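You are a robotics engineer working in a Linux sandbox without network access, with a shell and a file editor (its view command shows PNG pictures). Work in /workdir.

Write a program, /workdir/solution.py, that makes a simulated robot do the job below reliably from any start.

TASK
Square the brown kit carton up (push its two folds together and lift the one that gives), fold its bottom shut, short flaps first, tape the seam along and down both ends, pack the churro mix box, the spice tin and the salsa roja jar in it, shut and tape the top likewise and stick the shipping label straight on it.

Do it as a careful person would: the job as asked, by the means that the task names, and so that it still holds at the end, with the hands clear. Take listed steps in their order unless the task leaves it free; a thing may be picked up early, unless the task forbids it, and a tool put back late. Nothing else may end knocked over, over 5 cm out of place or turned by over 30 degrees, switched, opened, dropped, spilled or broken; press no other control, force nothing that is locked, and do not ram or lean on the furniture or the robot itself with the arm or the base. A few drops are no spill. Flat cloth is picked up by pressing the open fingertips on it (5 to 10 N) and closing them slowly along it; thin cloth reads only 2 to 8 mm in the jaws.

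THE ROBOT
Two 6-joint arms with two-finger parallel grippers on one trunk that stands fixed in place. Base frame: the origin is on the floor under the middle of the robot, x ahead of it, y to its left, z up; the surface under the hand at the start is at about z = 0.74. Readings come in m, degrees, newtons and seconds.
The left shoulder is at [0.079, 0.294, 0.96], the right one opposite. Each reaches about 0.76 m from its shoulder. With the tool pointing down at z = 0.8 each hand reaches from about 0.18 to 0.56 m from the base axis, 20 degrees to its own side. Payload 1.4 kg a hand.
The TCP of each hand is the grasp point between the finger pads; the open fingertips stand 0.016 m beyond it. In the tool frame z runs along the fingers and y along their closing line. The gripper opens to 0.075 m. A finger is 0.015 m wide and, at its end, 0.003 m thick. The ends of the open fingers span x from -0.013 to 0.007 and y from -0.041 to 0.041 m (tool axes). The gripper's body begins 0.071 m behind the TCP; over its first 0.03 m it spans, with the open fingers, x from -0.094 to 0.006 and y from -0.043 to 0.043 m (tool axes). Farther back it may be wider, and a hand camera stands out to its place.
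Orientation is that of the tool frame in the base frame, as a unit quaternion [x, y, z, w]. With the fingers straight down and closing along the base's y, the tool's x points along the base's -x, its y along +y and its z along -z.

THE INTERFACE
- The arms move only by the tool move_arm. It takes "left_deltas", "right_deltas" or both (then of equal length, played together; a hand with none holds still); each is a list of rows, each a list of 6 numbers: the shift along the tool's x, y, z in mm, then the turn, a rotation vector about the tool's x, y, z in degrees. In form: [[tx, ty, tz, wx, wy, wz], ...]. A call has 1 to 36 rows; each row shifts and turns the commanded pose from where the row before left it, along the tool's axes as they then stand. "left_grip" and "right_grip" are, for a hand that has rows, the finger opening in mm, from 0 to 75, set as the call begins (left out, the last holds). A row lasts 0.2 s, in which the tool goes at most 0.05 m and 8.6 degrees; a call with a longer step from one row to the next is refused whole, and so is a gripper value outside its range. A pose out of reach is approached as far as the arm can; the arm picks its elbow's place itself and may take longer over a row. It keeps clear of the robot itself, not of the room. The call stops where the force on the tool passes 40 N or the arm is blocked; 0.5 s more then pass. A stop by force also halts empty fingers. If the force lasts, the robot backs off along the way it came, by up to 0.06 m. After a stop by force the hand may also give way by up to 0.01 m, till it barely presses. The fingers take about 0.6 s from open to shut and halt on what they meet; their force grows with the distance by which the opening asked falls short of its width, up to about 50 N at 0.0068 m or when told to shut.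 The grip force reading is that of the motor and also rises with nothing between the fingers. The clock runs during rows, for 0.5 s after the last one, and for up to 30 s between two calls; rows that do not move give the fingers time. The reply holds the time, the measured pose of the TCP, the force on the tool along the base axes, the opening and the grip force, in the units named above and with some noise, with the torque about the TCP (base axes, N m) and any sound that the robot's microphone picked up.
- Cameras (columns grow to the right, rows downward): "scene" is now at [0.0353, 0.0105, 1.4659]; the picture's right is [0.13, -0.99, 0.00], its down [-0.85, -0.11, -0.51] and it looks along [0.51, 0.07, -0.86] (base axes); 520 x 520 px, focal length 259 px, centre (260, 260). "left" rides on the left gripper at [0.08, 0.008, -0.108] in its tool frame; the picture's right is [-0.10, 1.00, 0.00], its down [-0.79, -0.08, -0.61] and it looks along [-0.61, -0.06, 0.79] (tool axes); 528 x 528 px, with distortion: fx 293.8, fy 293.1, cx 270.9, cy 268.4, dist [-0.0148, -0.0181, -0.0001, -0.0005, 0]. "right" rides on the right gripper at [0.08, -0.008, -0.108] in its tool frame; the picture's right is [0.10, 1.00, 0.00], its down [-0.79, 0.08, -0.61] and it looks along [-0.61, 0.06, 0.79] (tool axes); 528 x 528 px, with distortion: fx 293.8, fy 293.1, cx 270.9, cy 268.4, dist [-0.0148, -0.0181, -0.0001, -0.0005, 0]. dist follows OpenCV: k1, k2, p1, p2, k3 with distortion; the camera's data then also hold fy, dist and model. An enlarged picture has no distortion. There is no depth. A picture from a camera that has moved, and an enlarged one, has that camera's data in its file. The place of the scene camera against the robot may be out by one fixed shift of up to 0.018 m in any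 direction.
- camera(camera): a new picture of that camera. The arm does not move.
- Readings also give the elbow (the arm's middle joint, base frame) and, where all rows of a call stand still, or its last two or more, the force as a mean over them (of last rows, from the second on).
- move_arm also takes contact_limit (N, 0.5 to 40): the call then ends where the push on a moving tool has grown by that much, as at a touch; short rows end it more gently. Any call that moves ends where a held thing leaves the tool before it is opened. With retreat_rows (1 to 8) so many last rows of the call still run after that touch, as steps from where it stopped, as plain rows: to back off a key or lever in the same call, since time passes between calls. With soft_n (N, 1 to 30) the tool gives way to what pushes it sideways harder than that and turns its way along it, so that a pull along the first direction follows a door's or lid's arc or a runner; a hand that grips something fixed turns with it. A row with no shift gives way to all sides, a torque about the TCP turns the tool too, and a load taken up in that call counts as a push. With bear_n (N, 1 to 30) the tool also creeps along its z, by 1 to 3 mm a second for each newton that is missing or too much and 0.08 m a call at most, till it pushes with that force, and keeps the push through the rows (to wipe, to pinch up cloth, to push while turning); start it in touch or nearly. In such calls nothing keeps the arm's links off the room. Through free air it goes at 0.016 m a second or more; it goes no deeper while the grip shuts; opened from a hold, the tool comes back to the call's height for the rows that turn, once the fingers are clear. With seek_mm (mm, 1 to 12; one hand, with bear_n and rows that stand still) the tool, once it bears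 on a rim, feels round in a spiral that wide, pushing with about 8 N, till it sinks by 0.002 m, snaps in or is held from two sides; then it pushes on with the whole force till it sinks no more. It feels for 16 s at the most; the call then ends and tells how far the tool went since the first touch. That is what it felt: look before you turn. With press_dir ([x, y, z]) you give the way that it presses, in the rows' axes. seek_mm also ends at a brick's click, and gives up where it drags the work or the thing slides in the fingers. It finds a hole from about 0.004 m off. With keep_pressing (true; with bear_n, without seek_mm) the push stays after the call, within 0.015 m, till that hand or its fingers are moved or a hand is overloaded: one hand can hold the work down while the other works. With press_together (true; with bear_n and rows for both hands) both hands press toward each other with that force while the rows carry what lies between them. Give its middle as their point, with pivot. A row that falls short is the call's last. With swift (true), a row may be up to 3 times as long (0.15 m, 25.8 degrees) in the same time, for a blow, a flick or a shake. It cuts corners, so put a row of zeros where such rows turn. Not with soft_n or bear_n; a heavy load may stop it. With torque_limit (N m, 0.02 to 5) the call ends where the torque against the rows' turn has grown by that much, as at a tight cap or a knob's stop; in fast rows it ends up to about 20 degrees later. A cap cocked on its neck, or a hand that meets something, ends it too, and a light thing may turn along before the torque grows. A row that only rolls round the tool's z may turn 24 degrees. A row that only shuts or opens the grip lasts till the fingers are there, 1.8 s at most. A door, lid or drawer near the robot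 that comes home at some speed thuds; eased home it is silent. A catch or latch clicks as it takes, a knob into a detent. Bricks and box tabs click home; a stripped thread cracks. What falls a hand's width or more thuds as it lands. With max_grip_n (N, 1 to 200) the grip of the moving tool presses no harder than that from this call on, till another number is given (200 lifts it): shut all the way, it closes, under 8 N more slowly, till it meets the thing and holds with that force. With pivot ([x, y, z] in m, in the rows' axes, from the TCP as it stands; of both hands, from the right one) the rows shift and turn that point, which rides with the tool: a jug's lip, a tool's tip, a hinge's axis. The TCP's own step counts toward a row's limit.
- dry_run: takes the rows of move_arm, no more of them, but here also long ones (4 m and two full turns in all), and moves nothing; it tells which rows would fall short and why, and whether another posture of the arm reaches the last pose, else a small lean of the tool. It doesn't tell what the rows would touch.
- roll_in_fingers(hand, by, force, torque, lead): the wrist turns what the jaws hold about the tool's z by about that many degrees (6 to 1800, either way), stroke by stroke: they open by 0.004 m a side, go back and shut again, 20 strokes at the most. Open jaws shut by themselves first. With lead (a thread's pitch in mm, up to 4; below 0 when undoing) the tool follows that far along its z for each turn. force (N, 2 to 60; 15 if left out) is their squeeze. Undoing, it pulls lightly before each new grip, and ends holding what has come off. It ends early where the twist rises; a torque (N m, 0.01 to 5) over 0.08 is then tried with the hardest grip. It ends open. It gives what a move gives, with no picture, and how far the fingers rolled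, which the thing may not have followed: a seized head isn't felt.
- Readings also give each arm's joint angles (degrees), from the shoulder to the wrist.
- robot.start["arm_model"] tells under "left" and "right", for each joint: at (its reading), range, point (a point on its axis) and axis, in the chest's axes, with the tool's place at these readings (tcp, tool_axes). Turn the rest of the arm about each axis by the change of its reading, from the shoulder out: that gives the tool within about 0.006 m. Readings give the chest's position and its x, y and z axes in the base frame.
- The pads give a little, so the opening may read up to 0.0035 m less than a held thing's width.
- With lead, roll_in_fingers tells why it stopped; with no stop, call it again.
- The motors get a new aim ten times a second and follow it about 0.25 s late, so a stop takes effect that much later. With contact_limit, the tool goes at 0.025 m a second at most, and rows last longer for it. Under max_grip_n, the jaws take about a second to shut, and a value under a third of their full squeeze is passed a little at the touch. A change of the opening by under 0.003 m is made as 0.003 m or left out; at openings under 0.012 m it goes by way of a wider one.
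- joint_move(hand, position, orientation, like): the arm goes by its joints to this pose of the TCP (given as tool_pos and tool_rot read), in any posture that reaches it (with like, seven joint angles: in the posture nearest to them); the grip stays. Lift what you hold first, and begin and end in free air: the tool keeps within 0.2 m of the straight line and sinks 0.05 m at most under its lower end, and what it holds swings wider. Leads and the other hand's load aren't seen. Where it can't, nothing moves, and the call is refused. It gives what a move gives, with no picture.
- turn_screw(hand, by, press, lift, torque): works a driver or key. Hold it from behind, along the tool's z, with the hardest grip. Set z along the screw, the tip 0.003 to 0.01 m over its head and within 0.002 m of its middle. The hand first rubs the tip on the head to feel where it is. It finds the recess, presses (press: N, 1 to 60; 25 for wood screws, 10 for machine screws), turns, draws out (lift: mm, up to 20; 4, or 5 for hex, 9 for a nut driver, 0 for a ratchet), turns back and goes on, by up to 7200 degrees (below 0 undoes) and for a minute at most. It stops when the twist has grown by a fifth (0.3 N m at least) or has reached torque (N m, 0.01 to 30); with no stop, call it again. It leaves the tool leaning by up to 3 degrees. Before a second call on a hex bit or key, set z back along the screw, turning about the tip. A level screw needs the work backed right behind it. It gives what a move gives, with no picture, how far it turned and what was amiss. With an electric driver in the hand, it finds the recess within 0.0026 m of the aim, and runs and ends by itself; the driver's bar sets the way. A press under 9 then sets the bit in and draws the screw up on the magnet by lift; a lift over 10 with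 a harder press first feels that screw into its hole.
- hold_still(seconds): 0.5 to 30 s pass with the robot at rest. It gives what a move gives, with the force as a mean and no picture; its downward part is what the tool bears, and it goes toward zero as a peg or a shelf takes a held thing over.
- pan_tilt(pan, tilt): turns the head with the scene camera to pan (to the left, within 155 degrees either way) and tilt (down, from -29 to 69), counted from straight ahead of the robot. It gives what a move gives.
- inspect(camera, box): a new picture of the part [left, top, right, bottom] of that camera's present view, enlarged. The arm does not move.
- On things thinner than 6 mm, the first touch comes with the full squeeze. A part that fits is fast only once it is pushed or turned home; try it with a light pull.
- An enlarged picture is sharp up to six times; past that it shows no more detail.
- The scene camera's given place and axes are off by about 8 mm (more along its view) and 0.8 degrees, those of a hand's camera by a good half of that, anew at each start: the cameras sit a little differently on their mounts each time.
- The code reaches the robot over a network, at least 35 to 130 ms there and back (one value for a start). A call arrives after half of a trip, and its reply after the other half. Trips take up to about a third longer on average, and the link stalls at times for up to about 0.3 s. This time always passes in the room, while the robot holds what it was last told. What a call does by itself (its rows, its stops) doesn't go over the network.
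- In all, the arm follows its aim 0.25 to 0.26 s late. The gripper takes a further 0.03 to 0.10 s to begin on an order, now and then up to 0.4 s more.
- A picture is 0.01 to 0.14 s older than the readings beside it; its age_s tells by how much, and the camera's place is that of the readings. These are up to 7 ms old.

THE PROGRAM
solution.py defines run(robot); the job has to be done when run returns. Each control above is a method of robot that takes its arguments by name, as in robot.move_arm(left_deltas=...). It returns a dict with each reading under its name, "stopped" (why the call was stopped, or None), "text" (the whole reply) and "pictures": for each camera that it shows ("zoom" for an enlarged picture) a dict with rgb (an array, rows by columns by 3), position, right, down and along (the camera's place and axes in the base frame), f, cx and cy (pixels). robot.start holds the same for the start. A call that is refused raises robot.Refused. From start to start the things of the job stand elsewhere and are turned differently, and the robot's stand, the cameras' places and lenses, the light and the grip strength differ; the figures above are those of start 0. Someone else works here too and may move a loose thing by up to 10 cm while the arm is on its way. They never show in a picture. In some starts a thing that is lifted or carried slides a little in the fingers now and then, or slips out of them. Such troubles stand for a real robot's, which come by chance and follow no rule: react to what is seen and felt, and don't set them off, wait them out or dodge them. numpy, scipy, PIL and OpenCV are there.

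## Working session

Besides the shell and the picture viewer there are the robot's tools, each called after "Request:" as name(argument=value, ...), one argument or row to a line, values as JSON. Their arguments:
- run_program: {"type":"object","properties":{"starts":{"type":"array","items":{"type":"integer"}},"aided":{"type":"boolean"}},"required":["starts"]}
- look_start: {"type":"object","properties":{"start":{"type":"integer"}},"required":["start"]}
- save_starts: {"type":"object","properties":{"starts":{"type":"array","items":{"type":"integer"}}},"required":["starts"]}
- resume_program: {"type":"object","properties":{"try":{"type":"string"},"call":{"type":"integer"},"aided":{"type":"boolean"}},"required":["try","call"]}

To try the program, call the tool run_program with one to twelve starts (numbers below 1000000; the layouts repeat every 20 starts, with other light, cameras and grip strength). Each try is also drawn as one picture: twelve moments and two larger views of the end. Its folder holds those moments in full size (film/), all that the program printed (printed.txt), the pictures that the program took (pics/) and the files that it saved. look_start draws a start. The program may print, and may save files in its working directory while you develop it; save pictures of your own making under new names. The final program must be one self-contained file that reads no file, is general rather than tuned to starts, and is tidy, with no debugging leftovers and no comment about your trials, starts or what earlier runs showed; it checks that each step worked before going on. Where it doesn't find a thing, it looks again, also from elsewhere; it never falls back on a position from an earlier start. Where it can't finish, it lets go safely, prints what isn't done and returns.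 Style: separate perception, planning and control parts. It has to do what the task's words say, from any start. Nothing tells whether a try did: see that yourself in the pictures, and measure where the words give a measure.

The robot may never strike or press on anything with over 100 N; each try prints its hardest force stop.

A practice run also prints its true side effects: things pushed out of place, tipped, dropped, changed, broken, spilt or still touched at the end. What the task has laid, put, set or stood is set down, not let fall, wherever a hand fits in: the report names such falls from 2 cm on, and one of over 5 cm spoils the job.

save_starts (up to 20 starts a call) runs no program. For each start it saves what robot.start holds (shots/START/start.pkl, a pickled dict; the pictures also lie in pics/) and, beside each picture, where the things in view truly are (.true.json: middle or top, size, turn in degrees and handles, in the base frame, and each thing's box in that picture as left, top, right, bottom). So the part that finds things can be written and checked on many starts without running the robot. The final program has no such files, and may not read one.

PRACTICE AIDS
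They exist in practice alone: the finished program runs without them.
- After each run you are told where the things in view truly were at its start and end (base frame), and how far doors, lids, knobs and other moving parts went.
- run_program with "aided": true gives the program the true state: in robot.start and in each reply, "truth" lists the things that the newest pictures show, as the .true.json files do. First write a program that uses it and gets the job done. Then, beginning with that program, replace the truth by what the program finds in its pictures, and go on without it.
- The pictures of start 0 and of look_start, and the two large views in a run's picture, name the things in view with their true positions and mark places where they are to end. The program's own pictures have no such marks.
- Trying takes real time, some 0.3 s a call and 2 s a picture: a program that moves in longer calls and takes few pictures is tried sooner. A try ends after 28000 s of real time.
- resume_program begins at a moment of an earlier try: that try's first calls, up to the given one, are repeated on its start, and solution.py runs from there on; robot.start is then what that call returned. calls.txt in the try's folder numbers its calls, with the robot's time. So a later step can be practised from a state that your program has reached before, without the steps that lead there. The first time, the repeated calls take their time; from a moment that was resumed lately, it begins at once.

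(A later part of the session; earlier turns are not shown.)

```bash
cd /workdir; sed -n 1,345p src/80_job.py
```

```text
# ======================================================================================
# Control: the steps of the job
# ======================================================================================

ATTEMPTS = 7


def in_step(steps):
    """From a list of aims for both hands to a list for each hand."""
    return {hand: [step[hand] for step in steps] for hand in HANDS}


def leaning_into(T, push, slack):
    """A fingertip that pushes sideways stays behind its reading by the slack of the wrist."""
    return shifted(T, slack * push * [1, 1, 0])


class Job(Bench):
    def __init__(self, robot):
        super().__init__(robot)
        self.places = None
        self.creased = False  # whether the upper short flaps stay level
        self.taped = 0  # how many parts of the tape's way are done
        self.labelled = False

    def fixtures(self):
        return self.room.without("carton", GUN, *GOODS)

    def weight(self):
        return CARTON_WEIGHT + sum(WEIGHTS[name] for name in self.packed)

    # ---- making room ----

    def parking(self, name, swept):
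        """Places for one of the goods outside the swept part; best are those that will do until it is packed."""
        start, packing = self.poses[name], Carton(self.places.packing, ON_BOTTOM)
        goals = free_places(name, start[:2, 3], self.table, self.room.without(name, "table"), swept)
        costs = effort(goals, start) - 4 * goals[:, 1, 3] + 2 * (self.places.late.room(name, goals) < .012)
        best = np.argsort(costs)[:400]
        goals, costs = goals[best], costs[best]
        if len(goals):
            solids = self.room.without(name, "carton") + sheets(packing.faces())
            picks = packing_picks(name, goals, *plan_packing_grasps(packing, name, []), solids).max((1, 2))
            costs = costs - np.clip(picks, -.5, 1.2)
        return goals, costs

    def hemmed_in(self, name):
        """Whether the open carton will keep the left hand from one of the goods."""
        solids = self.fixtures() + sheets(Carton(self.places.packing, ON_BOTTOM).faces())
        return handling(LEFT, self.poses[name][None], grasps(name)[0], solids).max() < .3

    def clear(self, swept):
        """Moves the goods out of the swept part of the table, in whichever order works, and the gun if need be."""
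        failure = None
        for name in 2 * sorted(set(GOODS) - set(self.packed), key=lambda name: -self.poses[name][1, 3]):
            if swept.room(name, self.poses[name]) < .004 or self.hemmed_in(name):
                try:
                    plan_transfer(name, self.poses[name], *self.parking(name, swept), self.room.without(name))
                except Failure as error:
                    failure = error
                    continue
                self.carry(name, lambda: self.parking(name, swept))
        if any(swept.room(name, self.poses[name]) < -.012 for name in set(GOODS) - set(self.packed)):
            raise failure or Failure("the goods are in the way")
        if swept.hits(GUN, self.poses[GUN]):
            self.move_gun(swept)

    def handiness(self, poses):
        """The merit of taking the gun with the grasp for taping, at each of these poses."""
        solids = self.room.without(GUN, "carton") + sheets(Carton(self.places.taping, ON_FLAPS).faces())
        return handling(RIGHT, poses, TAPING_GRASP[None], solids)[:, 0]

    def move_gun(self, swept):
        """Lays the gun clear of the swept part, and handy for taping if it can."""
        def choose():
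            goals = free_places(GUN, self.poses[GUN][:2, 3], self.table, self.room.without(GUN, "table"), swept, .35)
            handy, room = self.handiness(goals), self.places.late.room(GUN, goals)
            return goals, effort(goals, self.poses[GUN]) + 1.5 * (handy < .4) - np.clip(handy, -2, .8) / 2 - 15 * np.minimum(room, .02)

        self.carry(GUN, choose, [RIGHT])

    def stage_gun(self):
        for _ in range(2):
            if self.handiness(self.poses[GUN][None])[0] < .15:
                self.move_gun(Swept(cartons=[self.carton, Carton(self.places.taping, ON_FLAPS)]))

    def return_gun(self):
        """Lays the gun where it was taken from, by way of another place if no one grasp suits both."""
        def choose():
            shifts = np.array(list(itertools.product((-.012, 0, .012), (-.012, 0, .012), (-6, 0, 6))))
            goals = [resting(GUN, *(place_of(home) + shift)) for shift in shifts]
            stops = free_places(GUN, home[:2, 3], self.table, self.room.without(GUN, "table"), Swept(), .15)
            return np.array([*goals, *stops]), np.r_[np.abs(shifts) @ [15, 15, .03], 4 + 5 * effort(stops, home)]

        home = self.homes.get(GUN)
        for _ in range(4):
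            if home is None or all(gap(self.poses[GUN] @ pose(point), home @ pose(point))[0] < .03 for point in (0 * X, ROLL)):
                return
            self.carry(GUN, choose, [RIGHT])
        raise Failure("the tape gun is not back in its place")

    # ---- squaring ----

    def slide_flat(self, goal):
        """Draws the flat carton to the goal under the fingertips."""
        rig = self.rig
        strokes, width = planned(*plan_sliding(self.carton, goal, self.table, self.room.without("carton")), "reach the flat carton")
        self.rest(*set(HANDS) - set(strokes))
        rig.travel({hand: shifted(poses[0], .03 * Z) for hand, poses in strokes.items()}, dict.fromkeys(strokes, width))
        self.expect_carton()
        for hand, poses in strokes.items():
            force = 5 * (.4 * unit(poses[-1][:3, 3] - poses[0][:3, 3]) - Z)
            strokes[hand] = [poses[0], Aim(poses[0], -5 * Z), *(Aim(T, force) for T in poses[1:]), poses[-1], shifted(poses[-1], .03 * Z)]
        rig.stroke(strokes, speed=.08)
        self.note_carton(goal)
        self.rest(*strokes)
        self.see_carton()

    def square_up(self):
        """Makes room, brings the flat carton within reach of both hands and squares it."""
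        def plan(solids):
            return next(plan_squaring([self.carton.place], self.table, solids))

        if self.carton.corner > 76:
            return
        if self.places is None or self.carton.corner < 12 and self.carton.off(self.places.flat) > .03 < self.carton.off(self.places.squaring):
            self.places = Places(self.carton.but(corner=FLAT), self.table, self.fixtures(), self.room.solids[GUN])
        places = self.places
        self.clear(places.early)
        for slides in range(4):
            near = self.carton.off(places.squaring) < .025 + .01 * slides and abs(self.carton.place[2] - places.squaring[2]) < 4 + 2 * slides
            least = min(places.squaring_score - .4 * (1 + slides) if near else np.inf, 0 if self.carton.corner > 12 else np.inf)
            styles, score = plan(self.fixtures())
            if plan(self.room.without("carton"))[1] <= least < score:
                self.clear(places.early + squaring_sweep(self.carton, styles))
            styles, score = plan(self.room.without("carton"))
            if score > least:
                return self.square(styles)
            self.slide_flat(Carton(places.squaring, corner=FLAT))
        raise Failure("the flat carton does not come to its place")

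    def break_open(self, styles):
        """Feels for the table beside both folds, pushes the carton against the left fingertip and lifts the right fold."""
        rig, carton = self.rig, self.carton
        floors = dict.fromkeys(HANDS, 0.)

        def on_floor(*steps):
            return in_step([{hand: Aim(shifted(aim.T, floors[hand] * Z), aim.force, aim.at) for hand, aim in step.items()} for step in steps])

        rig.travel({hand: aim.T for hand, aim in skidding(carton, styles, .014, .04).items()}, {LEFT: 0, RIGHT: SKID})
        self.expect_carton()
        for _ in range(2):
            rig.stroke(on_floor(skidding(carton, styles, .014, 0, 0, 2.5)), speed=.08)
            floors = {hand: np.clip(floors[hand] - rig.lag(hand)[2], -.012, .012) for hand in HANDS}
        along = carton.ground[:3, 0]
        carton = carton.but(place=carton.place - (.014 + rig.lag(LEFT) @ along) * along)
        self.note_carton(carton)
        steps = [skidding(carton, styles, 0, 0, push, 2.5) for push in (0, 5, 8, 13)]
        for step, up, push in zip(steps[2:], (.04, .05), (8, 13)):
            step[RIGHT] = fold_aim(carton, RIGHT, styles[RIGHT], .257, up, (-push, 0))
        rig.stroke(on_floor(*steps), speed=.04)

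    def square(self, styles):
        """Raises the right fold and bends the corners past square until they stay so."""
        rig = self.rig
        if self.carton.corner < 12:
            self.break_open(styles)
            carton = self.carton
        else:
            carton = self.carton
            rig.travel({hand: aim.T for hand, aim in raising(carton, styles, carton.corner, 0, .02).items()}, {LEFT: 0, RIGHT: SKID})
            rig.stroke(in_step([raising(carton, styles, carton.corner, 0)]), speed=.06)
        rig.stroke(in_step([raising(carton, styles, max(corner, carton.corner), push) for corner, push in ((35, 13), (50, 9))]), speed=.06)
        if np.linalg.norm(np.subtract(*(apply(rig.tool(hand), FOLD_TIPS[hand]) for hand in HANDS))) > .35:
            raise Failure("the carton did not open")
        rig.stroke(in_step([raising(carton, styles, *step) for step in ((70, 5), (90, 3), (112, 3), (133, 3.5))]), speed=.08)
        rig.pause(5)
        steps = [raising(carton, styles, corner, 0, .018) for corner in (115, 95, 70)]
        self.note_carton(Carton(carton.place))
        rig.stroke(in_step(steps + [{hand: backed(aim.T, .04) for hand, aim in steps[-1].items()}]), speed=.15)
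        self.see_carton(*self.other_states())
        if self.carton.corner <= 76:
            raise Failure("the carton does not stay square")

    # ---- turning ----

    def turn(self, goal, angle):
        """Takes the carton by its ends, rolls it about its length and sets it down at the goal."""
        rig, start = self.rig, self.carton
        poses, lengthwise, width = planned(*plan_turning(start, goal, angle, self.room.without("carton")), "turn the carton")
        squeeze = SQUEEZE + len(self.packed)

        def aims(k, off=0., push=0., lift=0.):
            return {hand: Aim(shifted(poses[hand][k], -SIDE[hand] * off * lengthwise[k]), SIDE[hand] * push * lengthwise[k] + lift * Z)
                    for hand in HANDS}

        rig.travel({hand: aim.T for hand, aim in aims(0, .025).items()}, {LEFT: width, RIGHT: 0})
        self.expect_carton()
        rig.stroke(in_step([aims(0), aims(0, 0, squeeze)]), speed=.06)
        if abs((rig.lag(LEFT) - rig.lag(RIGHT)) @ lengthwise[0]) > .022:
            raise Failure("the hands did not meet the carton's ends")
        rig.stroke(in_step([aims(k, 0, squeeze, self.weight() / 2) for k in range(1, len(lengthwise) - 1)] + [aims(-1, 0, squeeze)]), speed=.1)
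        self.note_carton(goal)
        rig.stroke(in_step([aims(-1), aims(-1, .03)]), speed=.08)
        if not self.see_carton(*[start.but(place=goal.place)] * bool(angle)) or self.carton.stance != goal.stance:
            raise Failure("the carton did not turn")

    def grip_flap(self, hand, T):
        self.rig.stroke({hand: [T]})
        self.rig.grip({hand: 0}, max_grip_n=200)
        if not .0012 < self.rig.widths[hand] < .008:
            raise Failure("the jaws missed a flap")

    def lead(self, goal, plan, force):
        """Takes the carton by a flap and leads it to the goal, with a force for its weight or friction."""
        rig, start = self.rig, self.carton
        hand, (*poses, entry, exit) = planned(*plan, "take the carton by a flap")
        self.rest(OTHER[hand])
        rig.travel({hand: entry}, {hand: LEADING_GAP})
        self.expect_carton()
        self.grip_flap(hand, poses[0])
        rig.stroke({hand: [*(Aim(T, force) for T in poses[1:-1]), poses[-1]]}, speed=.1)
        self.note_carton(goal)
        rig.grip({hand: LEADING_GAP})
        rig.stroke({hand: [exit, raised(hand, exit, .025)]}, speed=.2)
        if not self.see_carton(*[start.but(place=goal.place)] * (start.stance != goal.stance)) or self.carton.stance != goal.stance:
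            raise Failure("the carton did not follow the hand")

    def shift(self, place, within=.02):
        """Slides the carton to a place, by a flap or else between both hands."""
        for tries in range(3):
            if self.carton.off(place) > within + .008 * tries:
                goal = self.carton.but(place=place)
                plan = plan_leading(self.carton, goal, self.room.without("carton"))
                if plan[1] > -9 or self.carton.loose and self.carton.short.min() < 80:
                    self.lead(goal, plan, self.weight() / 2 * unit(goal.T[:3, 3] - self.carton.T[:3, 3]))
                else:
                    self.turn(goal, 0)

    def roll_up(self, handy):
        """Stands the lying carton on its far end, after sliding it to the handy place or near it if need be."""
        solids = self.room.without("carton")

        def score(place):
            goal = self.carton.but(place=place)
            leading = plan_leading(self.carton, goal, solids)[1] + .5 if goal.loose else 1
            return min(self.places.upright(goal, solids)[1], leading, 100 * clearance(surface_points(goal.faces()), .005, solids[1:]))

        if self.places.upright(self.carton, solids)[1] < -.3:
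            with contextlib.suppress(NoWay):
                self.shift(max(handy + np.array([(0, 0, 0), (.02, -.04, -5), (.04, -.08, -5), (.04, 0, 0)]), key=score), .012)
        goal = self.places.upright(self.carton, solids)[0]
        self.lead(goal, plan_standing(self.carton, goal, solids), self.weight() * Z)

    def stand_up(self):
        """Stands the squared carton bottom up."""
        if self.carton.stance == LYING:
            self.square_up()
            self.roll_up(self.places.squaring + DRIFT)

    def turn_over(self):
        """Stands the carton on its taped bottom, in two quarter turns."""
        lying = Carton(self.places.turning, short=90, long=90)
        if self.carton.stance == ON_FLAPS:
            self.clear(self.places.turning_over_sweep(self.fixtures(), self.room.solids[GUN]))
            if plan_turning(self.carton, lying, -90, self.room.without("carton"))[1] < .1:
                self.shift(lying.place, .012)
            self.turn(lying, -90)
        if self.carton.stance == LYING:
            self.roll_up(lying.place)

    # ---- folding and taping ----

    def fold(self, hand, poses, pushes, backing):
        """Folds a long flap step by step as it gives. The other hand may back the carton, and then feels how far it sways."""
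        rig, other, (along, across) = self.rig, OTHER[hand], self.carton.lid[:3, :2].T
        flap, inward, last = np.equal(LONG, LONG[hand == LEFT]), unit(pushes[0] * [1, 1, 0]), len(poses) - 1
        least = 5.5 if self.carton.long[flap][0] < 5 else 2.5
        rig.stroke({hand: poses[:1], **({other: [backing]} if backing else {})})
        origin, sway, farther, force, steps = rig.lag(other), np.zeros(3), 0., (least + .5) * pushes[1], [1]
        while len(steps) < 19:
            k = steps[-1]
            paths = {hand: [Aim(shifted(leaning_into(poses[k], pushes[k], .009), sway + farther * inward + AHEAD[hand][k] * pushes[k]), force)]}
            if backing:
                paths[other] = [Aim(backing.T, backing.force - np.clip(force @ pushes[k] * pushes[k] @ across, -BACKING, BACKING) * across)]
            self.note_carton(self.carton.but(long=np.maximum(self.carton.long, flap * SPRUNG * PLOUGHING[k] / 90)))
            rig.stroke(paths, speed=.1)
            swayed = bool(backing) * (origin - rig.lag(other)) @ across * across
            lag, sway = rig.lag(hand) + swayed - sway, swayed
            arrived = k == last and lag @ (inward - Z) < .016
            if k > 2 and (lag[2] > .024 or lag @ inward < -.032 or np.linalg.norm(sway) > .018) or arrived and abs(lag[2]) > .011:
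                raise Failure("the fingers have slipped off a long flap")
            if arrived:
                return sway + farther * inward
            force = force + rig.force_for(hand, lag)
            pushing, aside = np.clip(force @ pushes[k], least, 14), force - force @ pushes[k] * pushes[k]
            if k == last:  # the tip has slid down the flap toward its crease
                k, farther, pushing, aside = last - 3, farther + .01, least, 0 * Z
            elif lag @ pushes[k] < .0075 and (abs(lag @ np.cross(pushes[k], along)) < .012 or steps[-3:] == [k] * 3):
                k += 1
            force = pushing * pushes[k] + aside / max(1, np.linalg.norm(aside) / STRAYING[hand][k])
            steps.append(k)
        self.creased = self.carton.long[0] > 25
        raise Failure("a long flap does not give")

    def crease(self, wall):
        """Bends a short flap in between the jaws; the hand bears down through the carton's middle."""
        rig, carton = self.rig, self.carton
        hand, (*poses, entry, exit) = planned(*plan_creasing(carton, wall, self.room.without("carton")), "crease a short flap")
        self.rest(OTHER[hand])
        rig.travel({hand: entry}, {hand: LEADING_GAP})
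        self.expect_carton()
        self.grip_flap(hand, poses[0])
        bending = [*poses[1:-1], between(*poses[-3:-1], 1.25)]
        self.note_carton(carton.but(short=np.where(np.equal(SHORT, wall), CREASED, carton.short)))
        rig.stroke({hand: [Aim(T, -3.5 * Z, apply(inv(T), carton.lid[:3, 3])) for T in bending]}, speed=.1, wait=2)
        rig.stroke({hand: poses[-1:]})
        rig.grip({hand: LEADING_GAP})
        rig.stroke({hand: [exit, raised(hand, exit, .02)]}, speed=.2)
        if not self.see_carton() or abs(self.carton.corner - 90) > 14:
            raise Failure("the carton went askew under a short flap")

    def overbend_short_flaps(self):
        """Bends both short flaps far past level, since they spring back by two fifths."""
        rig = self.rig
        poses, pushes = planned(*plan_overbending(self.carton, self.room.without("carton")), "fold the short flaps")
        rig.travel({hand: poses[hand][0] for hand in HANDS}, dict.fromkeys(HANDS, 0))
        self.expect_carton()
        rig.stroke({hand: [poses[hand][1], Aim(poses[hand][2], 1.5 * pushes[hand][2])] for hand in HANDS}, speed=.1)
        self.note_carton(self.carton.but(short=60))
        forces = np.full(2, 4.5)
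        for k in (3, 4, 5, 6, 6):
            rig.stroke({hand: [Aim(leaning_into(poses[hand][k], pushes[hand][k], .018), force * pushes[hand][k])]
                        for hand, force in zip(HANDS, forces)}, speed=.1)
            forces = np.clip(forces + [rig.force_for(hand, rig.lag(hand)) @ pushes[hand][k] for hand in HANDS], 3, 8)
            forces = np.clip(forces, forces.mean() - .6, forces.mean() + .6)
        bent = all(rig.lag(hand) @ pushes[hand][6] < (.022 if self.packed else .014) for hand in HANDS)
        rig.pause(8)
        rig.stroke({hand: [*poses[hand][[5, 4, 3, 2, 1]], raised(hand, poses[hand][1], .04)] for hand in HANDS}, speed=.15)
        if not bent:
            raise Failure("the short flaps do not give")
        self.note_carton(self.carton.but(short=90))
        self.see_carton()
```

```bash
cd /workdir; sed -n 346,680p src/80_job.py
```

```text
    def fold_short_flaps(self):
        def score(place):
            carton, solids = self.carton.but(place=place), self.room.without("carton")
            return min([plan_overbending(carton, solids)[1]] + [plan_creasing(carton, wall, solids)[1] for wall in uncreased])

        while not self.creased:
            uncreased = [wall for wall, angle in zip(SHORT, self.carton.short) if angle < 15]
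            if self.carton.short.min() > 80 and score(self.carton.place) <= -9:
                return
            if score(self.carton.place) < -.3:
                self.shift(max(self.places.folding, key=score))
            if uncreased:
                self.crease(uncreased[0])
            else:
                self.overbend_short_flaps()
                self.creased = True

    def shut_long_flaps(self):
        """Folds the far long flap and pins it, then folds the near one; the left hand stays on both."""
        rig, across = self.rig, self.carton.lid[:3, 1]
        grip, poses, pushes, spreading = planned(*plan_long_flaps(self.carton, self.room.without("carton")), "shut the long flaps")
        *far, above = poses[RIGHT]
        if self.carton.long[1] > 15:
            grip = shifted(grip, .045 * Z)
        rig.travel({LEFT: shifted(grip, .055 * Z), RIGHT: above}, {LEFT: GRIPPING_GAP, RIGHT: 0})
        self.expect_carton()
        rig.stroke({LEFT: [grip]})
        origin = rig.lag(LEFT)
        rig.grip({LEFT: .001}, max_grip_n=200)
        gripped = rig.widths[LEFT] > .0015
        self.fold(RIGHT, far, pushes[RIGHT], Aim(grip, -4 * Z) if gripped else None)
        pin, beyond = Aim(rig.aims[RIGHT].T, -PINNING * Z), rig.lag(RIGHT) @ across
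        if beyond > .004:  # so near the seam, the fingers would be in the other flap's way
            rig.stroke({RIGHT: [Aim(shifted(pin.T, (beyond + .005) * across), -6 * Z)]})
        rig.stroke({LEFT: [grip], RIGHT: [pin]})
        if rig.lag(RIGHT)[2] > .018:
            raise Failure("the fingers have slipped off a long flap")
        drift = gripped * (origin - rig.lag(LEFT)) @ across * across
        self.note_carton(self.carton.but(place=self.carton.place + drift))
        if not gripped:
            place = self.carton.place
            self.see_carton()
            drift = (self.carton.place - place) * [1, 1, 0]
            rig.travel({LEFT: shifted(grip, drift)})
        *near, above = [shifted(T, drift) for T in poses[LEFT]]
        rig.grip({LEFT: .03})
        rig.stroke({LEFT: [shifted(grip, .055 * Z + drift)]}, speed=.15)
        rig.stroke({LEFT: [raised(LEFT, above, .03), above]}, speed=.2, turning=40, openings={LEFT: 0})
        drift = drift + self.fold(LEFT, near, pushes[LEFT], pin)
        spreading = [Aim(shifted(T, drift), -force * Z) for T, force in zip(spreading, SPREADING)]
        rig.stroke({LEFT: spreading[:2], RIGHT: [pin]})
        lack = np.clip(rig.lag(LEFT) @ across, 0, .022)
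        rig.stroke({LEFT: [Aim(shifted(aim.T, -lack / 2 * across), aim.force) for aim in spreading[2:]]}, openings={LEFT: HOLDING_GAP + lack})
        rig.lift_off(RIGHT)
        if abs(rig.lag(LEFT)[2]) > .012 or abs(rig.lag(LEFT) @ across) > .014:
            raise Failure("the long flaps do not lie flat")
        self.note_carton(self.carton.but(short=90, long=90))

    def take_gun(self):
        for _ in range(3):
            self.stage_gun()
            try:
                if self.take(RIGHT, GUN, TAPING_GRASP):
                    return
            except Stopped:
                if self.rig.loads[RIGHT]:
                    raise
                self.rig.stroke({RIGHT: [backed(self.rig.tool(RIGHT), APPROACH)]}, openings={RIGHT: OPEN}, max_grip_n=200)
                self.find(GUN)
        raise Failure("the tape gun could not be picked up")

    def bring_gun(self, place):
        """Brings the roller just over a place on the tape's way; a gun that pivots meanwhile is taken anew."""
        for _ in range(3):
            self.take_gun()
            roller = Roller(self.rig, self.carton)
            self.rig.travel({RIGHT: roller.aim(*place, .035).T})
            if not self.gun_has_pivoted():
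                roller.sight()
                roller.glide((*place, .01))
                return roller
            self.put(RIGHT, self.poses[GUN])
        raise Failure("the tape gun does not stay straight in the fingers")

    def measure_for_taping(self):
        """Measures the carton with the camera of the hand that is to guide the gun."""
        seen = self.see_carton()
        carton, fit = self.sight_carton(self.carton, hand=RIGHT)
        if fit > SURE:
            self.note_carton(carton)
        elif not seen:
            raise Failure("the carton is not to be seen")

    def lay(self, roller, part, places):
        """Rolls one of the four parts of the tape on; a part that was done before makes no sound."""
        if not self.rig.aims[RIGHT].force.any():
            roller.land(*places[0])
        roller.roll(places, part < self.taped)
        self.taped = max(self.taped, part + 1)
        self.note_carton(roller.carton)

    def tape(self):
        """Runs one strip up the right wall, along the seam and down the left wall, and cuts it."""
        (wall, first_half, second_half), lid = TAPE_WAY, self.carton.lid
        last, hold = planned(*plan_taping(self.carton, self.room.without("carton")), "hold the carton against the roller")
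        rig, roller = self.rig, self.bring_gun((first_half if self.taped < 2 else second_half)[0])
        if self.taped < 2:
            roller.feel(*first_half[0])
            roller.glide((*first_half[0], .014), (-END - BEND / 2, 106, .025), (-END - BEND, 110, .028), (*wall[0], .025), (*wall[0], .01))
            self.lay(roller, 0, wall)
            roller.glide(wall[-1], (-END - BEND, 110, .01), (-END - BEND / 2, 106, .014), (*first_half[0], .012))
            self.lay(roller, 1, first_half)
            self.lift_left()
        self.lay(roller, 2, second_half)
        hold = Aim(self.carton.lid @ inv(lid) @ hold.T, hold.force)
        roller.glide(second_half[-1], (END, last, .012), (END + BEND / 2, last, .02), (END + BEND, last, .022))
        rig.travel({LEFT: shifted(hold.T, .03 * Z)}, {LEFT: 0})
        rig.stroke({LEFT: [hold.T, Aim(hold.T, hold.force * Z), hold]})
        roller.glide((END + BEND, last, .03), (BRINK, last, .025), (BRINK, last, .006))
        self.lay(roller, 3, [(BRINK, last), (TAIL, last)])
        roller.glide((TAIL, last), (TAIL + .01, last, .008))
        self.lift_left()
        roller.glide(*CUTTING)

    def lift_left(self):
        self.rig.lift_off(LEFT)
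        self.rest(LEFT)

    def seal(self):
        """Folds the upper end shut, short flaps first, and tapes it."""
        if self.taped < 4:
            self.stage_gun()
            self.fold_short_flaps()
            if self.carton.off(self.places.taping) > .035 or tapability(self.carton, self.room.without("carton")) < 0:
                with contextlib.suppress(NoWay):
                    self.shift(self.places.taping, .012)
            if self.taped < 2:
                self.shut_long_flaps()
            self.measure_for_taping()
            self.tape()
            self.put(RIGHT, self.poses[GUN])
        self.see_carton(self.carton.but(long=SPRUNG))
        self.taped = 0
        if self.carton.long.min() < 80:
            raise Failure("the tape does not hold the flaps")
        self.creased = False

    # ---- packing and labelling ----

    def pick_for_packing(self, name, beside):
        """Picks one of the goods up with a grasp that leaves room in the carton, after laying it handier if need be."""
        grips, rooms = plan_packing_grasps(self.carton, name, beside)

        def handier():
            goals = free_places(name, self.poses[name][:2, 3], self.table, self.room.without(name, "table"), Swept(cartons=[self.carton]))
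            goals = goals[np.argsort(effort(goals, self.poses[name]) - 4 * goals[:, 1, 3])[:600]]
            picks = packing_picks(name, goals, grips, rooms, self.room.without(name)).max((1, 2))
            return goals[picks > -9], effort(goals[picks > -9], self.poses[name]) - picks[picks > -9]

        for _ in range(4):
            scores = packing_picks(name, self.poses[name][None], grips, rooms, self.room.without(name))[0]
            side, k = np.unravel_index(scores.argmax(), scores.shape)
            if scores.max() <= -9:
                self.carry(name, handier)
            elif self.take(LEFT, name, symmetries(name)[side] @ grips[k]):
                self.rig.loads[LEFT].T = self.rig.loads[LEFT].T @ symmetries(name)[side]
                return grips[k]
        raise Failure(f"the {name} could not be picked up")

    def pack(self, name):
        """Sets one of the goods down on the carton's floor."""
        rig = self.rig
        if name in self.packed:
            return
        if self.carton.off(self.places.packing) > .05 or roominess(self.carton) < roominess(self.carton.but(place=self.places.packing)) - .002:
            self.shift(self.places.packing, .012)
        self.rest(RIGHT)
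        beside = [s for other, T in self.packed.items() for s in thing_solids(other, self.carton.ground @ T)]
        grip = self.pick_for_packing(name, beside)
        self.see_carton()
        way = plan_packing_way(self.carton, name, grip, beside)
        rig.travel({LEFT: way[-1]})
        self.expect_carton()
        for level, legs in ((5, way[5:4:-1]), (2, way[4:1:-1]), (0, [*way[1::-1], Aim(way[0], -1.5 * Z)])):
            rig.stroke({LEFT: legs}, speed=.09)
            if level == 2:
                rig.settle(LEFT)
            if rig.lag(LEFT)[2] < -.018:
                rig.stroke({LEFT: way[level + 1:]})
                raise Failure(f"the {name} does not go down into the carton")
        if not rig.holds(LEFT):
            raise Failure(f"the {name} has slipped out of the fingers")
        self.packed[name] = resting_in(name, inv(self.carton.ground) @ rig.tool(LEFT) @ rig.loads[LEFT].T)
        rig.loads[LEFT] = None
        rig.grip({LEFT: gripped_width(name) + .012}, max_grip_n=200)
        rig.stroke({LEFT: way[1:]}, speed=.15)

    def label_on_feeder(self):
        return self.confirm(LABEL, [self.rig.view("scene", apply(self.poses[LABEL], CORNERS * .11))], self.poses[LABEL])

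    def label_on_carton(self):
        """The label's place on the carton's top, if it is there."""
        lid = self.carton.lid @ pose(BOARD * Z)
        for hand in (None, RIGHT):
            view = self.look_from(hand, lid[:3, 3]) if hand else self.rig.view("scene", apply(lid, CORNERS * [.16, .12, .02]))
            place, fit = fit_thing([view], LABEL, self.carton.place - [0, 0, 90], (.05, .05, 15), pose((lid[2, 3] - SHAPES[LABEL][1]) * Z))
            if fit > LIKELY:
                return place_of(inv(self.carton.ground) @ planar(*place, TABLE))

    def pinch_label(self, pinch):
        """Takes the label by its overhang and lifts it; the fingers go in deeper each time that it stays behind."""
        rig, label = self.rig, self.poses[LABEL]
        rig.travel({LEFT: backed(label @ pinch, .045)}, {LEFT: PINCH_GAP})
        shift, fit = find_label_shift(rig.view(LEFT), label)
        if fit < SURE and not self.label_on_feeder():
            raise Failure("the label is not where it was")
        for deeper in (.004, .009, .014):
            at = label @ pose((fit > SURE) * shift @ label[:3, :3] * [1, .5, 1] + [0, deeper, -DROOP]) @ pinch
            rig.stroke({LEFT: [backed(at, .035)]}, speed=.08)
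            rig.settle(LEFT)
            rig.stroke({LEFT: [at]}, speed=.08)
            rig.grip({LEFT: 0}, wait=.6)
            rig.stroke({LEFT: [shifted(at, .015 * Z), shifted(at, .07 * Z)]}, speed=.06)
            shift, fit = find_label_shift(rig.view(LEFT), label)
            if fit < .6:
                return
            rig.stroke({LEFT: [backed(shifted(at, .07 * Z), .045)]}, openings={LEFT: PINCH_GAP})
        raise Failure("the fingers miss the label")

    def lay_label(self):
        """Lays the label along the seam and presses it on."""
        rig = self.rig

        def plan(carton):
            return plan_label(self.poses[LABEL], carton, self.room.without(LABEL, "carton"))

        def score(place):
            goal, solids = self.carton.but(place=place), self.room.without("carton")
            room = clearance(surface_points(goal.faces()), .02, solids[1:] + thing_solids(GUN, self.homes[GUN]))
            return min(plan(goal)[1], plan_turning(self.carton, goal, 0, solids)[1] + .5, 40 * room, .7) - self.carton.off(place)

        if plan(self.carton)[1] < .35:
            best = max(self.places.labelling, key=score)
            if score(best) > plan(self.carton)[1]:
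                self.shift(best, .012)
        self.rest(*HANDS)
        if not self.label_on_feeder():
            self.find(LABEL, around(self.poses[LABEL], .13))
        pinch, held, spot, laying, taps = planned(*plan(self.carton), "stick the label on")
        self.pinch_label(pinch)
        del self.room.solids[LABEL]
        rig.loads[LEFT] = Load(LABEL, held)
        rig.travel({LEFT: laying[0]})
        if self.label_on_feeder():
            rig.loads[LEFT] = None
            raise Failure("the fingers missed the label")
        self.expect_carton()
        rig.stroke({LEFT: laying[1:]}, speed=.05)
        rig.loads[LEFT], self.labelled = None, True
        rig.travel({RIGHT: shifted(taps[0], .03 * Z)}, {RIGHT: .04})
        rig.stroke({RIGHT: [taps[0], Aim(taps[0], -TAPPING * Z)]}, speed=.08)
        rig.grip({LEFT: .008})
        away = shifted(laying[-1], -.03 * spot[:3, 1])
        rig.stroke({LEFT: [away, raised(LEFT, away, .04)]}, speed=.05)
        self.rest(LEFT)
        for width in (.056, .016):
            rig.stroke({RIGHT: [rig.aims[RIGHT].T, shifted(rig.aims[RIGHT].T, .012 * Z)]})
            rig.grip({RIGHT: width})
            rig.stroke({RIGHT: [aim for T in taps for aim in (shifted(T, .01 * Z), T, Aim(T, -TAPPING * Z), Aim(T, -TAPPING * Z), T, shifted(T, .01 * Z))]})
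            taps = taps[::-1]
        rig.stroke({RIGHT: [raised(RIGHT, taps[0], .05)]})

    def stick_label(self):
        if not self.labelled:
            self.lay_label()
        self.rest(*HANDS)
        self.see_carton()
        place = self.label_on_carton()
        if place is None:
            self.find(LABEL, around(self.poses[LABEL], .06))
            self.labelled = False
            raise Failure("the label has stayed on the feeder")
        if abs(wrap(place[2] + 90, 180)) > 10:
            print("The label has come to lie askew.")

    # ---- the whole job ----

    def other_states(self):
        """What else the carton may look like after a step that went amiss."""
        carton = self.carton
        if carton.stance == LYING and carton.loose:
            return [carton.but(corner=corner) for corner in (FLAT, 25, 45, 65, 90)] + [Carton(carton.place, ON_FLAPS)]
        if carton.stance == LYING:
            return [Carton(carton.place, ON_BOTTOM), Carton(carton.place, ON_FLAPS, short=90, long=90)]
        states = [carton.but(long=SPRUNG if carton.long.min() > 80 else 90)] * bool(self.taped)
        if carton.loose:
            return states + [Carton(carton.place, corner=corner) for corner in (60, 90) if carton.short.max() < 20]
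        return states + [Carton(carton.place, short=90, long=90)] * (not self.packed)

    def recover(self):
        if self.creased and self.taped < 2:
            self.note_carton(self.carton.but(long=np.minimum(self.carton.long, SPRUNG)))
        self.let_go()
        if self.places:
            self.see_carton(*self.other_states())
            if self.carton.long.min() < 80:
                self.taped = min(self.taped, 1)
        for name in sorted(set(self.fallen) - set(self.packed)):
            self.retrieve(name)

    def attempt(self, step, *arguments):
        """Does a step, with a fresh look and a new beginning where it fails."""
        for tries in itertools.count(1):
            try:
                if tries > 1:
                    self.recover()
                return step(*arguments)
            except Failure:
                if tries == ATTEMPTS:
                    raise

    def steps(self):
        return [("finding the things", self.survey), ("squaring the carton", self.square_up),
                ("standing it bottom up", self.stand_up), ("shutting and taping its bottom", self.seal),
                ("turning it over", self.turn_over), *((f"packing the {name}", self.pack, name) for name in GOODS),
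                ("shutting and taping its top", self.seal), ("sticking the label on", self.stick_label),
                ("putting the tape gun back", self.return_gun)]
```

```bash
cd /workdir; cat src/52_handling.py; sed -n 1,140p src/30_vision.py; cat /tmp/bs.py
```

```text
# ======================================================================================
# Planning: looking, picking and placing
# ======================================================================================

EYE, SIGHT = np.array([.08, 0, -.108]), unit([-.27, 0, 1])  # the hand camera and its freest line of sight
APPROACH = .07
FROM_HANDLE = np.array([-.025, 0, 0])  # a fallen gun is taken this much farther from its side plate
WEIGHTS = {BOX: 1.4, TIN: .7, JAR: 1.4, GUN: 4.5, LABEL: 0}
SQUEEZES = {BOX: 12, TIN: 12, JAR: 15, GUN: 200}


def look_poses(hand, target, solids, count, other=None):
    """Poses on the hand's own side, clear of the other arm, from which it sees the target, with the wrist set most differently."""
    random = np.random.default_rng(0)
    sights = unit(random.normal(0, .5, (1200, 3)) * [1, 1, 0] - Z)
    poses = np.array([placed(frame(sight, heading(random.uniform(0, 360))) @ frame(SIGHT, X).T, EYE,
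                             target - random.uniform(.32, .45) * sight) for sight in sights])
    poses = poses[SIDE[hand] * (poses[:, 1, 3] - target[1]) > 0]
    poses = poses[merit(hand, poses[:, None], hand_balls(OPEN), solids, .04) > .9]
    if other and len(poses):
        poses = poses[apart(arm_balls(hand, inverse(hand, poses)[0], hand_balls(OPEN)), other) > .05]
    if len(poses) < count:
        raise Failure(f"the {hand} hand finds no place to look from")
    wrists = inverse(hand, poses)[0][:, 3:] * [1, 1, .6]
    chosen = [np.linalg.norm(wrists - wrists.mean(0), axis=1).argmin()]
    while len(chosen) < count:
        chosen.append(np.linalg.norm(wrists[:, None] - wrists[chosen], axis=-1).min(1).argmax())
    return poses[sorted(chosen, key=lambda k: wrists[k, 2])]


def gun_grasp(side, lean, roll=0, along=.045):
    """A grasp on the gun's handle; side 1 has the hand's camera toward the roller."""
    return pose([along, 0, -.004], rot(X, roll) @ rot(Y, -lean) @ frame(-Z, side * X))


def grasps(name):
    """Tool poses on a thing, in its frame, and how much each is disliked."""
    if name == GUN:
        balls, head = hand_balls(OPEN), thing_solids(GUN, np.eye(4))[1:3]
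        choices = []
        for side, lean, roll in itertools.product((-1, 1), range(-20, 61, 10), (0, -8, 8, -16, 16)):
            both = [(gun_grasp(side, lean, roll, along), dislike + abs(lean) / 150 + abs(roll) / 25) for along, dislike in ((.045, 0), (.025, .4))]
            choices += [choice for choice in both if clearance(apply(choice[0], balls[:, :3]), balls[:, 3], head) > -.003][:1]
    else:
        height = .023 - GOODS[name][2] / 2
        choices = [(pose(height * Z, frame(-Z, heading(yaw)) @ rot(X, roll) @ rot(Y, lean)), abs(lean) / 150 + abs(roll) / 25)
                   for yaw in range(0, 360, 20 if name == JAR else 180) for roll in ((0,) if name == JAR else (-10, 0, 10))
                   for lean in (-45, -30, -15, 0, 12, 24)]
    return np.array([grasp for grasp, _ in choices]), np.array([dislike for _, dislike in choices])


def handling(hand, poses, grips, solids):
    """The merit (poses, grips) of taking or leaving a thing at each pose with each grasp; a stretched arm is unsteady."""
    at = (poses[:, None] @ grips).reshape(-1, 4, 4)
    strokes = np.stack([at, at @ pose(-APPROACH * Z), pose(.04 * Z) @ at], 1)
    steadiness = np.maximum((inverse(hand, at)[0][:, 2] - 36) / 24, .05)
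    return np.minimum(merit(hand, strokes, hand_balls(OPEN), solids, .012), steadiness).reshape(len(poses), len(grips))


def effort(goals, start, turning=1 / 300):
    """A cost for carrying a thing from its start to each goal."""
    turns = wrap(np.degrees(np.arctan2(goals[:, 1, 0], goals[:, 0, 0])) - azimuth(start[:3, 0]))
    return 2 * np.linalg.norm(goals[:, :3, 3] - start[:3, 3], axis=1) + turning * np.abs(turns)


def plan_transfer(name, start, goals, costs, solids, hands=HANDS):
    """The best hand, grasp and goal for carrying a thing from start to one of the goals."""
    grips, dislikes = grasps(name)
    quarters = quarters_rolled(start)
    grips = pose(FROM_HANDLE * (name == GUN and quarters != 0), rot(X, -90 * quarters)) @ grips
    picks = {hand: handling(hand, start[None], grips, solids)[0] for hand in hands}
    order, best, plan = np.argsort(costs)[:500], -np.inf, None
    for first, hand in itertools.product(range(0, len(order), 25), hands):
        some = order[first:first + 25]
        usable = np.flatnonzero((picks[hand] > 0) & (picks[hand] - dislikes - costs[some[0]] > best))
        if len(usable):
            merits = np.minimum(handling(hand, goals[some], grips[usable], solids), picks[hand][usable])
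            scores = np.where(merits > 0, merits - dislikes[usable] - costs[some, None], -np.inf)
            goal, grip = np.unravel_index(scores.argmax(), scores.shape)
            if scores.max() > best:
                best, plan = scores.max(), (hand, grips[usable[grip]], goals[some[goal]])
    if plan is None:
        raise Failure(f"no way to carry the {name}")
    return plan


def balls_at(name, poses):
    balls = thing_balls(name, np.eye(4))
    return balls[:, :3] @ np.swapaxes(poses[..., :3, :3], -1, -2) + poses[..., None, :3, 3], balls[:, 3]


def free_places(name, near, table, solids, swept, reach=.4):
    """Poses on the table at which a thing is clear of the obstacles and of all that will pass."""
    front, left, right = table
    step, yaws = {GUN: (.04, range(0, 360, 15)), JAR: (.015, [0])}.get(name, (.02, range(0, 360, 30)))
    poses = np.array([resting(name, x, y, yaw) for x in np.arange(front + .04, .68, step) for y in np.arange(left - .04, right, -step)
                      if np.hypot(x - near[0], y - near[1]) < reach for yaw in yaws])
    middles, radii = balls_at(name, poses)
    keep = ((middles[..., :2] - radii[:, None] > [front + .01, right + .01]) & (middles[..., 1:2] + radii[:, None] < left - .01)).all((1, 2))
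    keep[keep] = swept.distance(middles[keep], radii) > .012
    keep[keep] = clearance(middles[keep], radii, solids) > .015
    return poses[keep]


class Swept:
    """What will pass over the table: the arms on their strokes (hand, poses, opening), and the carton."""

    def __init__(self, strokes=(), cartons=()):
        self.strokes, self.cartons = list(strokes), list(cartons)

    def __add__(self, other):
        return Swept(self.strokes + other.strokes, self.cartons + other.cartons)

    @staticmethod
    def cells(points):
        return np.round((points[..., :2] - GRID[0, 0, :2]) / GRID_STEP).astype(int)

    def arms(self, wider=0.):
        return [arm_balls(hand, inverse(hand, np.array(poses))[0], hand_balls(width + wider)) for hand, poses, width in self.strokes]

    def distance(self, middles, radii):
        """How far a thing of these balls (..., n, 3) lies from all that passes lower than its top."""
        top, free = (middles[..., 2] + radii).max(initial=TABLE) + .01, np.ones(GRID.shape[:2], np.uint8)
        for passing, sizes in self.arms(.03):
            sections = sizes ** 2 - np.maximum(passing[..., 2] - top, 0) ** 2
            for (i, j), section in zip(self.cells(passing[sections > 0]), sections[sections > 0]):
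                cv2.circle(free, (int(j), int(i)), int(np.sqrt(section) / GRID_STEP + .5), 0, -1)
        for carton in self.cartons:
            cv2.fillConvexPoly(free, cv2.convexHull(self.cells(carton.faces().reshape(-1, 3))[:, ::-1].astype(np.int32)), 0)
        cells = np.clip(self.cells(middles), 0, np.array(free.shape) - 1)
        return (cv2.distanceTransform(free, cv2.DIST_L2, 5)[cells[..., 0], cells[..., 1]] * GRID_STEP - radii).min(-1)

    def room(self, name, poses):
        """The distance of a thing at each of these poses (..., 4, 4)."""
        return self.distance(*balls_at(name, poses))

    def hits(self, name, T):
        return (Swept(cartons=self.cartons).room(name, T) < .004
                or any(clearance(*balls, thing_solids(name, T)).min() < .003 for balls in self.arms()))


# ======================================================================================
# Perception: pictures, colours and model fitting
# ======================================================================================

def ramp(value, zero, one):
    return np.clip((value - zero) / (one - zero), 0, 1)


def sample(image, uv):
    """Picture values at points (..., 2), interpolated."""
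    flat = (uv.reshape(-1, 2) - .5).astype(np.float32)
    flat = np.concatenate([flat, np.zeros((-len(flat) % 256, 2), np.float32)]).reshape(-1, 256, 2)
    values = cv2.remap(image, flat, None, cv2.INTER_LINEAR)
    return values.reshape((-1,) + image.shape[2:])[:uv.size // 2].reshape(uv.shape[:-1] + image.shape[2:])


def closed(paint):
    """Paints over print and other fine marks."""
    return cv2.morphologyEx(paint, cv2.MORPH_CLOSE, cv2.getStructuringElement(cv2.MORPH_ELLIPSE, (11, 11)))


def rounded(paint):
    """Fills the holes and bays that glare leaves in each patch."""
    filled = np.zeros(paint.shape, np.uint8)
    for outline in cv2.findContours((paint > .5).astype(np.uint8), cv2.RETR_EXTERNAL, cv2.CHAIN_APPROX_SIMPLE)[0]:
        cv2.fillConvexPoly(filled, cv2.convexHull(outline), 1)
    return np.maximum(paint, cv2.erode(filled, np.ones((3, 3), np.uint8)))


def grown(paint, faint):
    """Adds the faint patches that touch a painted one."""
    labels = cv2.connectedComponents((np.maximum(paint, faint) > .5).astype(np.uint8))[1]
    return np.maximum(paint, faint * np.isin(labels, labels[paint > .9]))


def picture_pose(picture):
    return pose(picture["position"], frame(picture["along"], np.array(picture["right"])))


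class View:
    """A picture with its camera's pose, its colour channels and the parts that the robot hides."""

    def __init__(self, camera, picture, T):
        self.camera, self.T, self.rgb = camera, T, picture["rgb"]
        self.K = np.array([[picture["f"], 0, picture["cx"]], [0, picture.get("fy", picture["f"]), picture["cy"]],
                           [0, 0, 1.]])
        self.dist = np.array(picture.get("dist", np.zeros(5)), float)
        log = np.log(cv2.GaussianBlur(self.rgb.astype(np.float32), (0, 0), .8) + 4)
        self.light, self.green, self.blue = log[..., 1], log[..., 1] - log[..., 0], log[..., 2] - log[..., 1]
        self.clear = np.ones(self.light.shape, np.float32)
        self.paints = {}

    def project(self, points):
        p = (points - self.T[:3, 3]) @ self.T[:3, :3]
        n = p[..., :2] / np.maximum(p[..., 2:], 1e-3)
        r = np.minimum((n * n).sum(-1, keepdims=True), 2.2)
        return n * (1 + self.dist[0] * r + self.dist[1] * r * r) * np.diag(self.K)[:2] + self.K[:2, 2]

    def rays(self, uv):
        n = cv2.undistortPoints(np.array(uv, float).reshape(-1, 1, 2), self.K, self.dist).reshape(-1, 2)
        return np.c_[n, np.ones(len(n))] @ self.T[:3, :3].T

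    def distance(self, points):
        return np.linalg.norm(points - self.T[:3, 3], axis=-1)

    def hide(self, middles, radii):
        """Marks what lies behind these balls as unseen."""
        depth = (middles - self.T[:3, 3]) @ self.T[:3, 2]
        for uv, d, r in zip(self.project(middles), depth, radii):
            if d > r + .01 and np.abs(uv).max() < 3000:
                cv2.circle(self.clear, tuple(int(c) for c in uv), int(self.K[0, 0] * (r + .004) / d) + 3, 0, -1)

    def paint(self, colour):
        """How far each pixel has the named colour, from 0 to 1."""
        if colour not in self.paints:
            self.paints[colour] = self.mix(colour).astype(np.float32)
        return self.paints[colour]

    def mix(self, colour):
        green, blue = self.green, self.blue
        if colour == "brown":
            return ramp(green, -.08, -.16) * ramp(green, -.6, -.5) * ramp(blue, -.14, -.22) * ramp(blue, -.75, -.6)
        if colour == "wood":
            return self.paint("brown") * ramp(green, -.17, -.23)
        if colour == "orange":
            return ramp(green, -.45, -.65) * ramp(blue, -.6, -.9)
        if colour == "red":
            return ramp(green, -.55, -.85) * ramp(blue, -.75, -.5)
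        if colour == "crimson":
            return closed(ramp(green - .8 * blue, -.2, -.45) * ramp(green, -.4, -.6))
        if colour == "tape":
            return ramp(blue, -.6, -.75)
        if colour == "warm":
            return closed(np.maximum(ramp(green, -.43, -.7), ramp(blue, -.54, -.8)))
        if colour == "warm lump":
            return rounded(grown(self.paint("warm"), closed(ramp(green, -.39, -.47))))
        if colour == "teal":
            return rounded(closed(ramp(green, -.1, .3)))
        brown = self.paint("brown") * self.clear
        level = np.median(self.light[brown > .9]) if (brown > .9).any() else 4.5
        if colour == "white":
            raw = ramp(self.light - level, -.3, .7) * ramp(green + blue, -.6, -.4)
            return cv2.morphologyEx(raw, cv2.MORPH_CLOSE, np.ones((9, 9)))
        hue = cv2.GaussianBlur(self.hue(), (0, 0), 1.5)
        wood = np.percentile(hue[brown > .9], 25) if (brown > .9).any() else 0
        return brown * ramp(hue - wood, .02, .06)

    def hue(self):
        return self.green - .7 * self.blue

    def look(self, colour, points):
        """The paint at these points and whether they are seen."""
        uv = self.project(points)
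        return sample(self.paint(colour), uv), sample(self.clear, uv)

    def channels(self, colour):
        """The channels in which the edges of a thing of this colour show, scaled alike."""
        if colour != "card":
            return self.paint(colour)[..., None].repeat(2, -1) * 1.5
        if "edges" not in self.paints:
            self.paints["edges"] = np.dstack([self.light / .25, self.hue() / .09, self.blue / .2])
        return self.paints["edges"]


def nearest_hits(origin, targets, faces):
    """How far along each ray (1 is its target) the first rectangle is met."""
    corner, u, v = faces[:, 0], faces[:, 1] - faces[:, 0], faces[:, 3] - faces[:, 0]
    normal, d = np.cross(u, v), targets - origin
    t = ((corner - origin) * normal).sum(-1) / (d @ normal.T + 1e-15)
    p = origin + t[..., None] * d[:, None] - corner
    a, b = (p * u).sum(-1) / (u * u).sum(-1), (p * v).sum(-1) / (v * v).sum(-1)
    return np.where((np.abs(a - .5) <= .5) & (np.abs(b - .5) <= .5) & (t > 0), t, np.inf).min(1)


def surface_points(faces):
    """Points all over the faces, out to just short of their edges."""
    spacing = np.sqrt(np.linalg.norm(np.cross(faces[:, 1] - faces[:, 0], faces[:, 3] - faces[:, 0]), axis=1).sum() / 100)
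    points = []
import sys; sys.path.insert(0,'/workdir/lib')
from harness import *
import re
al=np.linspace(-END+.007,END-.007,22)
ims=[]
for d in sorted(glob.glob('/workdir/runs/06[59]_start*')):
    for l in open(d+'/log.txt'):
        m=re.match(r'\[(\d+) \d+s\] DONE (3|8)',l)
        if not m: continue
        job=pickle.load(open(d+f'/ck_{m[2]}.pkl','rb'))[0]
        for n in range(int(m[1]),int(m[1])-4,-1):
            if os.path.exists(d+f'/view_{n:03d}.pkl'):
                v=get_view(d+f'/view_{n:03d}.pkl')[0]
                if v.camera=='scene': break
        c=job.carton
        P=apply(c.lid,[[(-a,y,BOARD) for y in(-.05,-.042,-.012,-.007,.007,.012,.042,.05)] for a in al])
        b=sample(v.blue,v.project(P));cl=sample(v.clear,v.project(P)).min(1)
        con=np.median(b[:,[0,1,6,7]])-b[:,2:6].mean(1)
        print(d[-11:],m[2],' '.join('%2d'%(x*100) if k>.5 else ' .' for x,k in zip(con,cl)))
        G=apply(c.lid,np.stack([*np.meshgrid(np.linspace(-.13,.13,200),np.linspace(.045,-.045,70)),np.full((70,200),BOARD)],-1))
        im=sample(v.rgb,v.project(G))[...,::-1].copy();cv2.putText(im,d[-2:]+'/'+m[2],(70,12),0,.4,(0,0,0),1);ims.append(im)
ims+= [0*ims[0]]*(-len(ims)%6)
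cv2.imwrite('/workdir/m.png',np.vstack([np.hstack(ims[k:k+6]) for k in range(0,len(ims),6)]))
```

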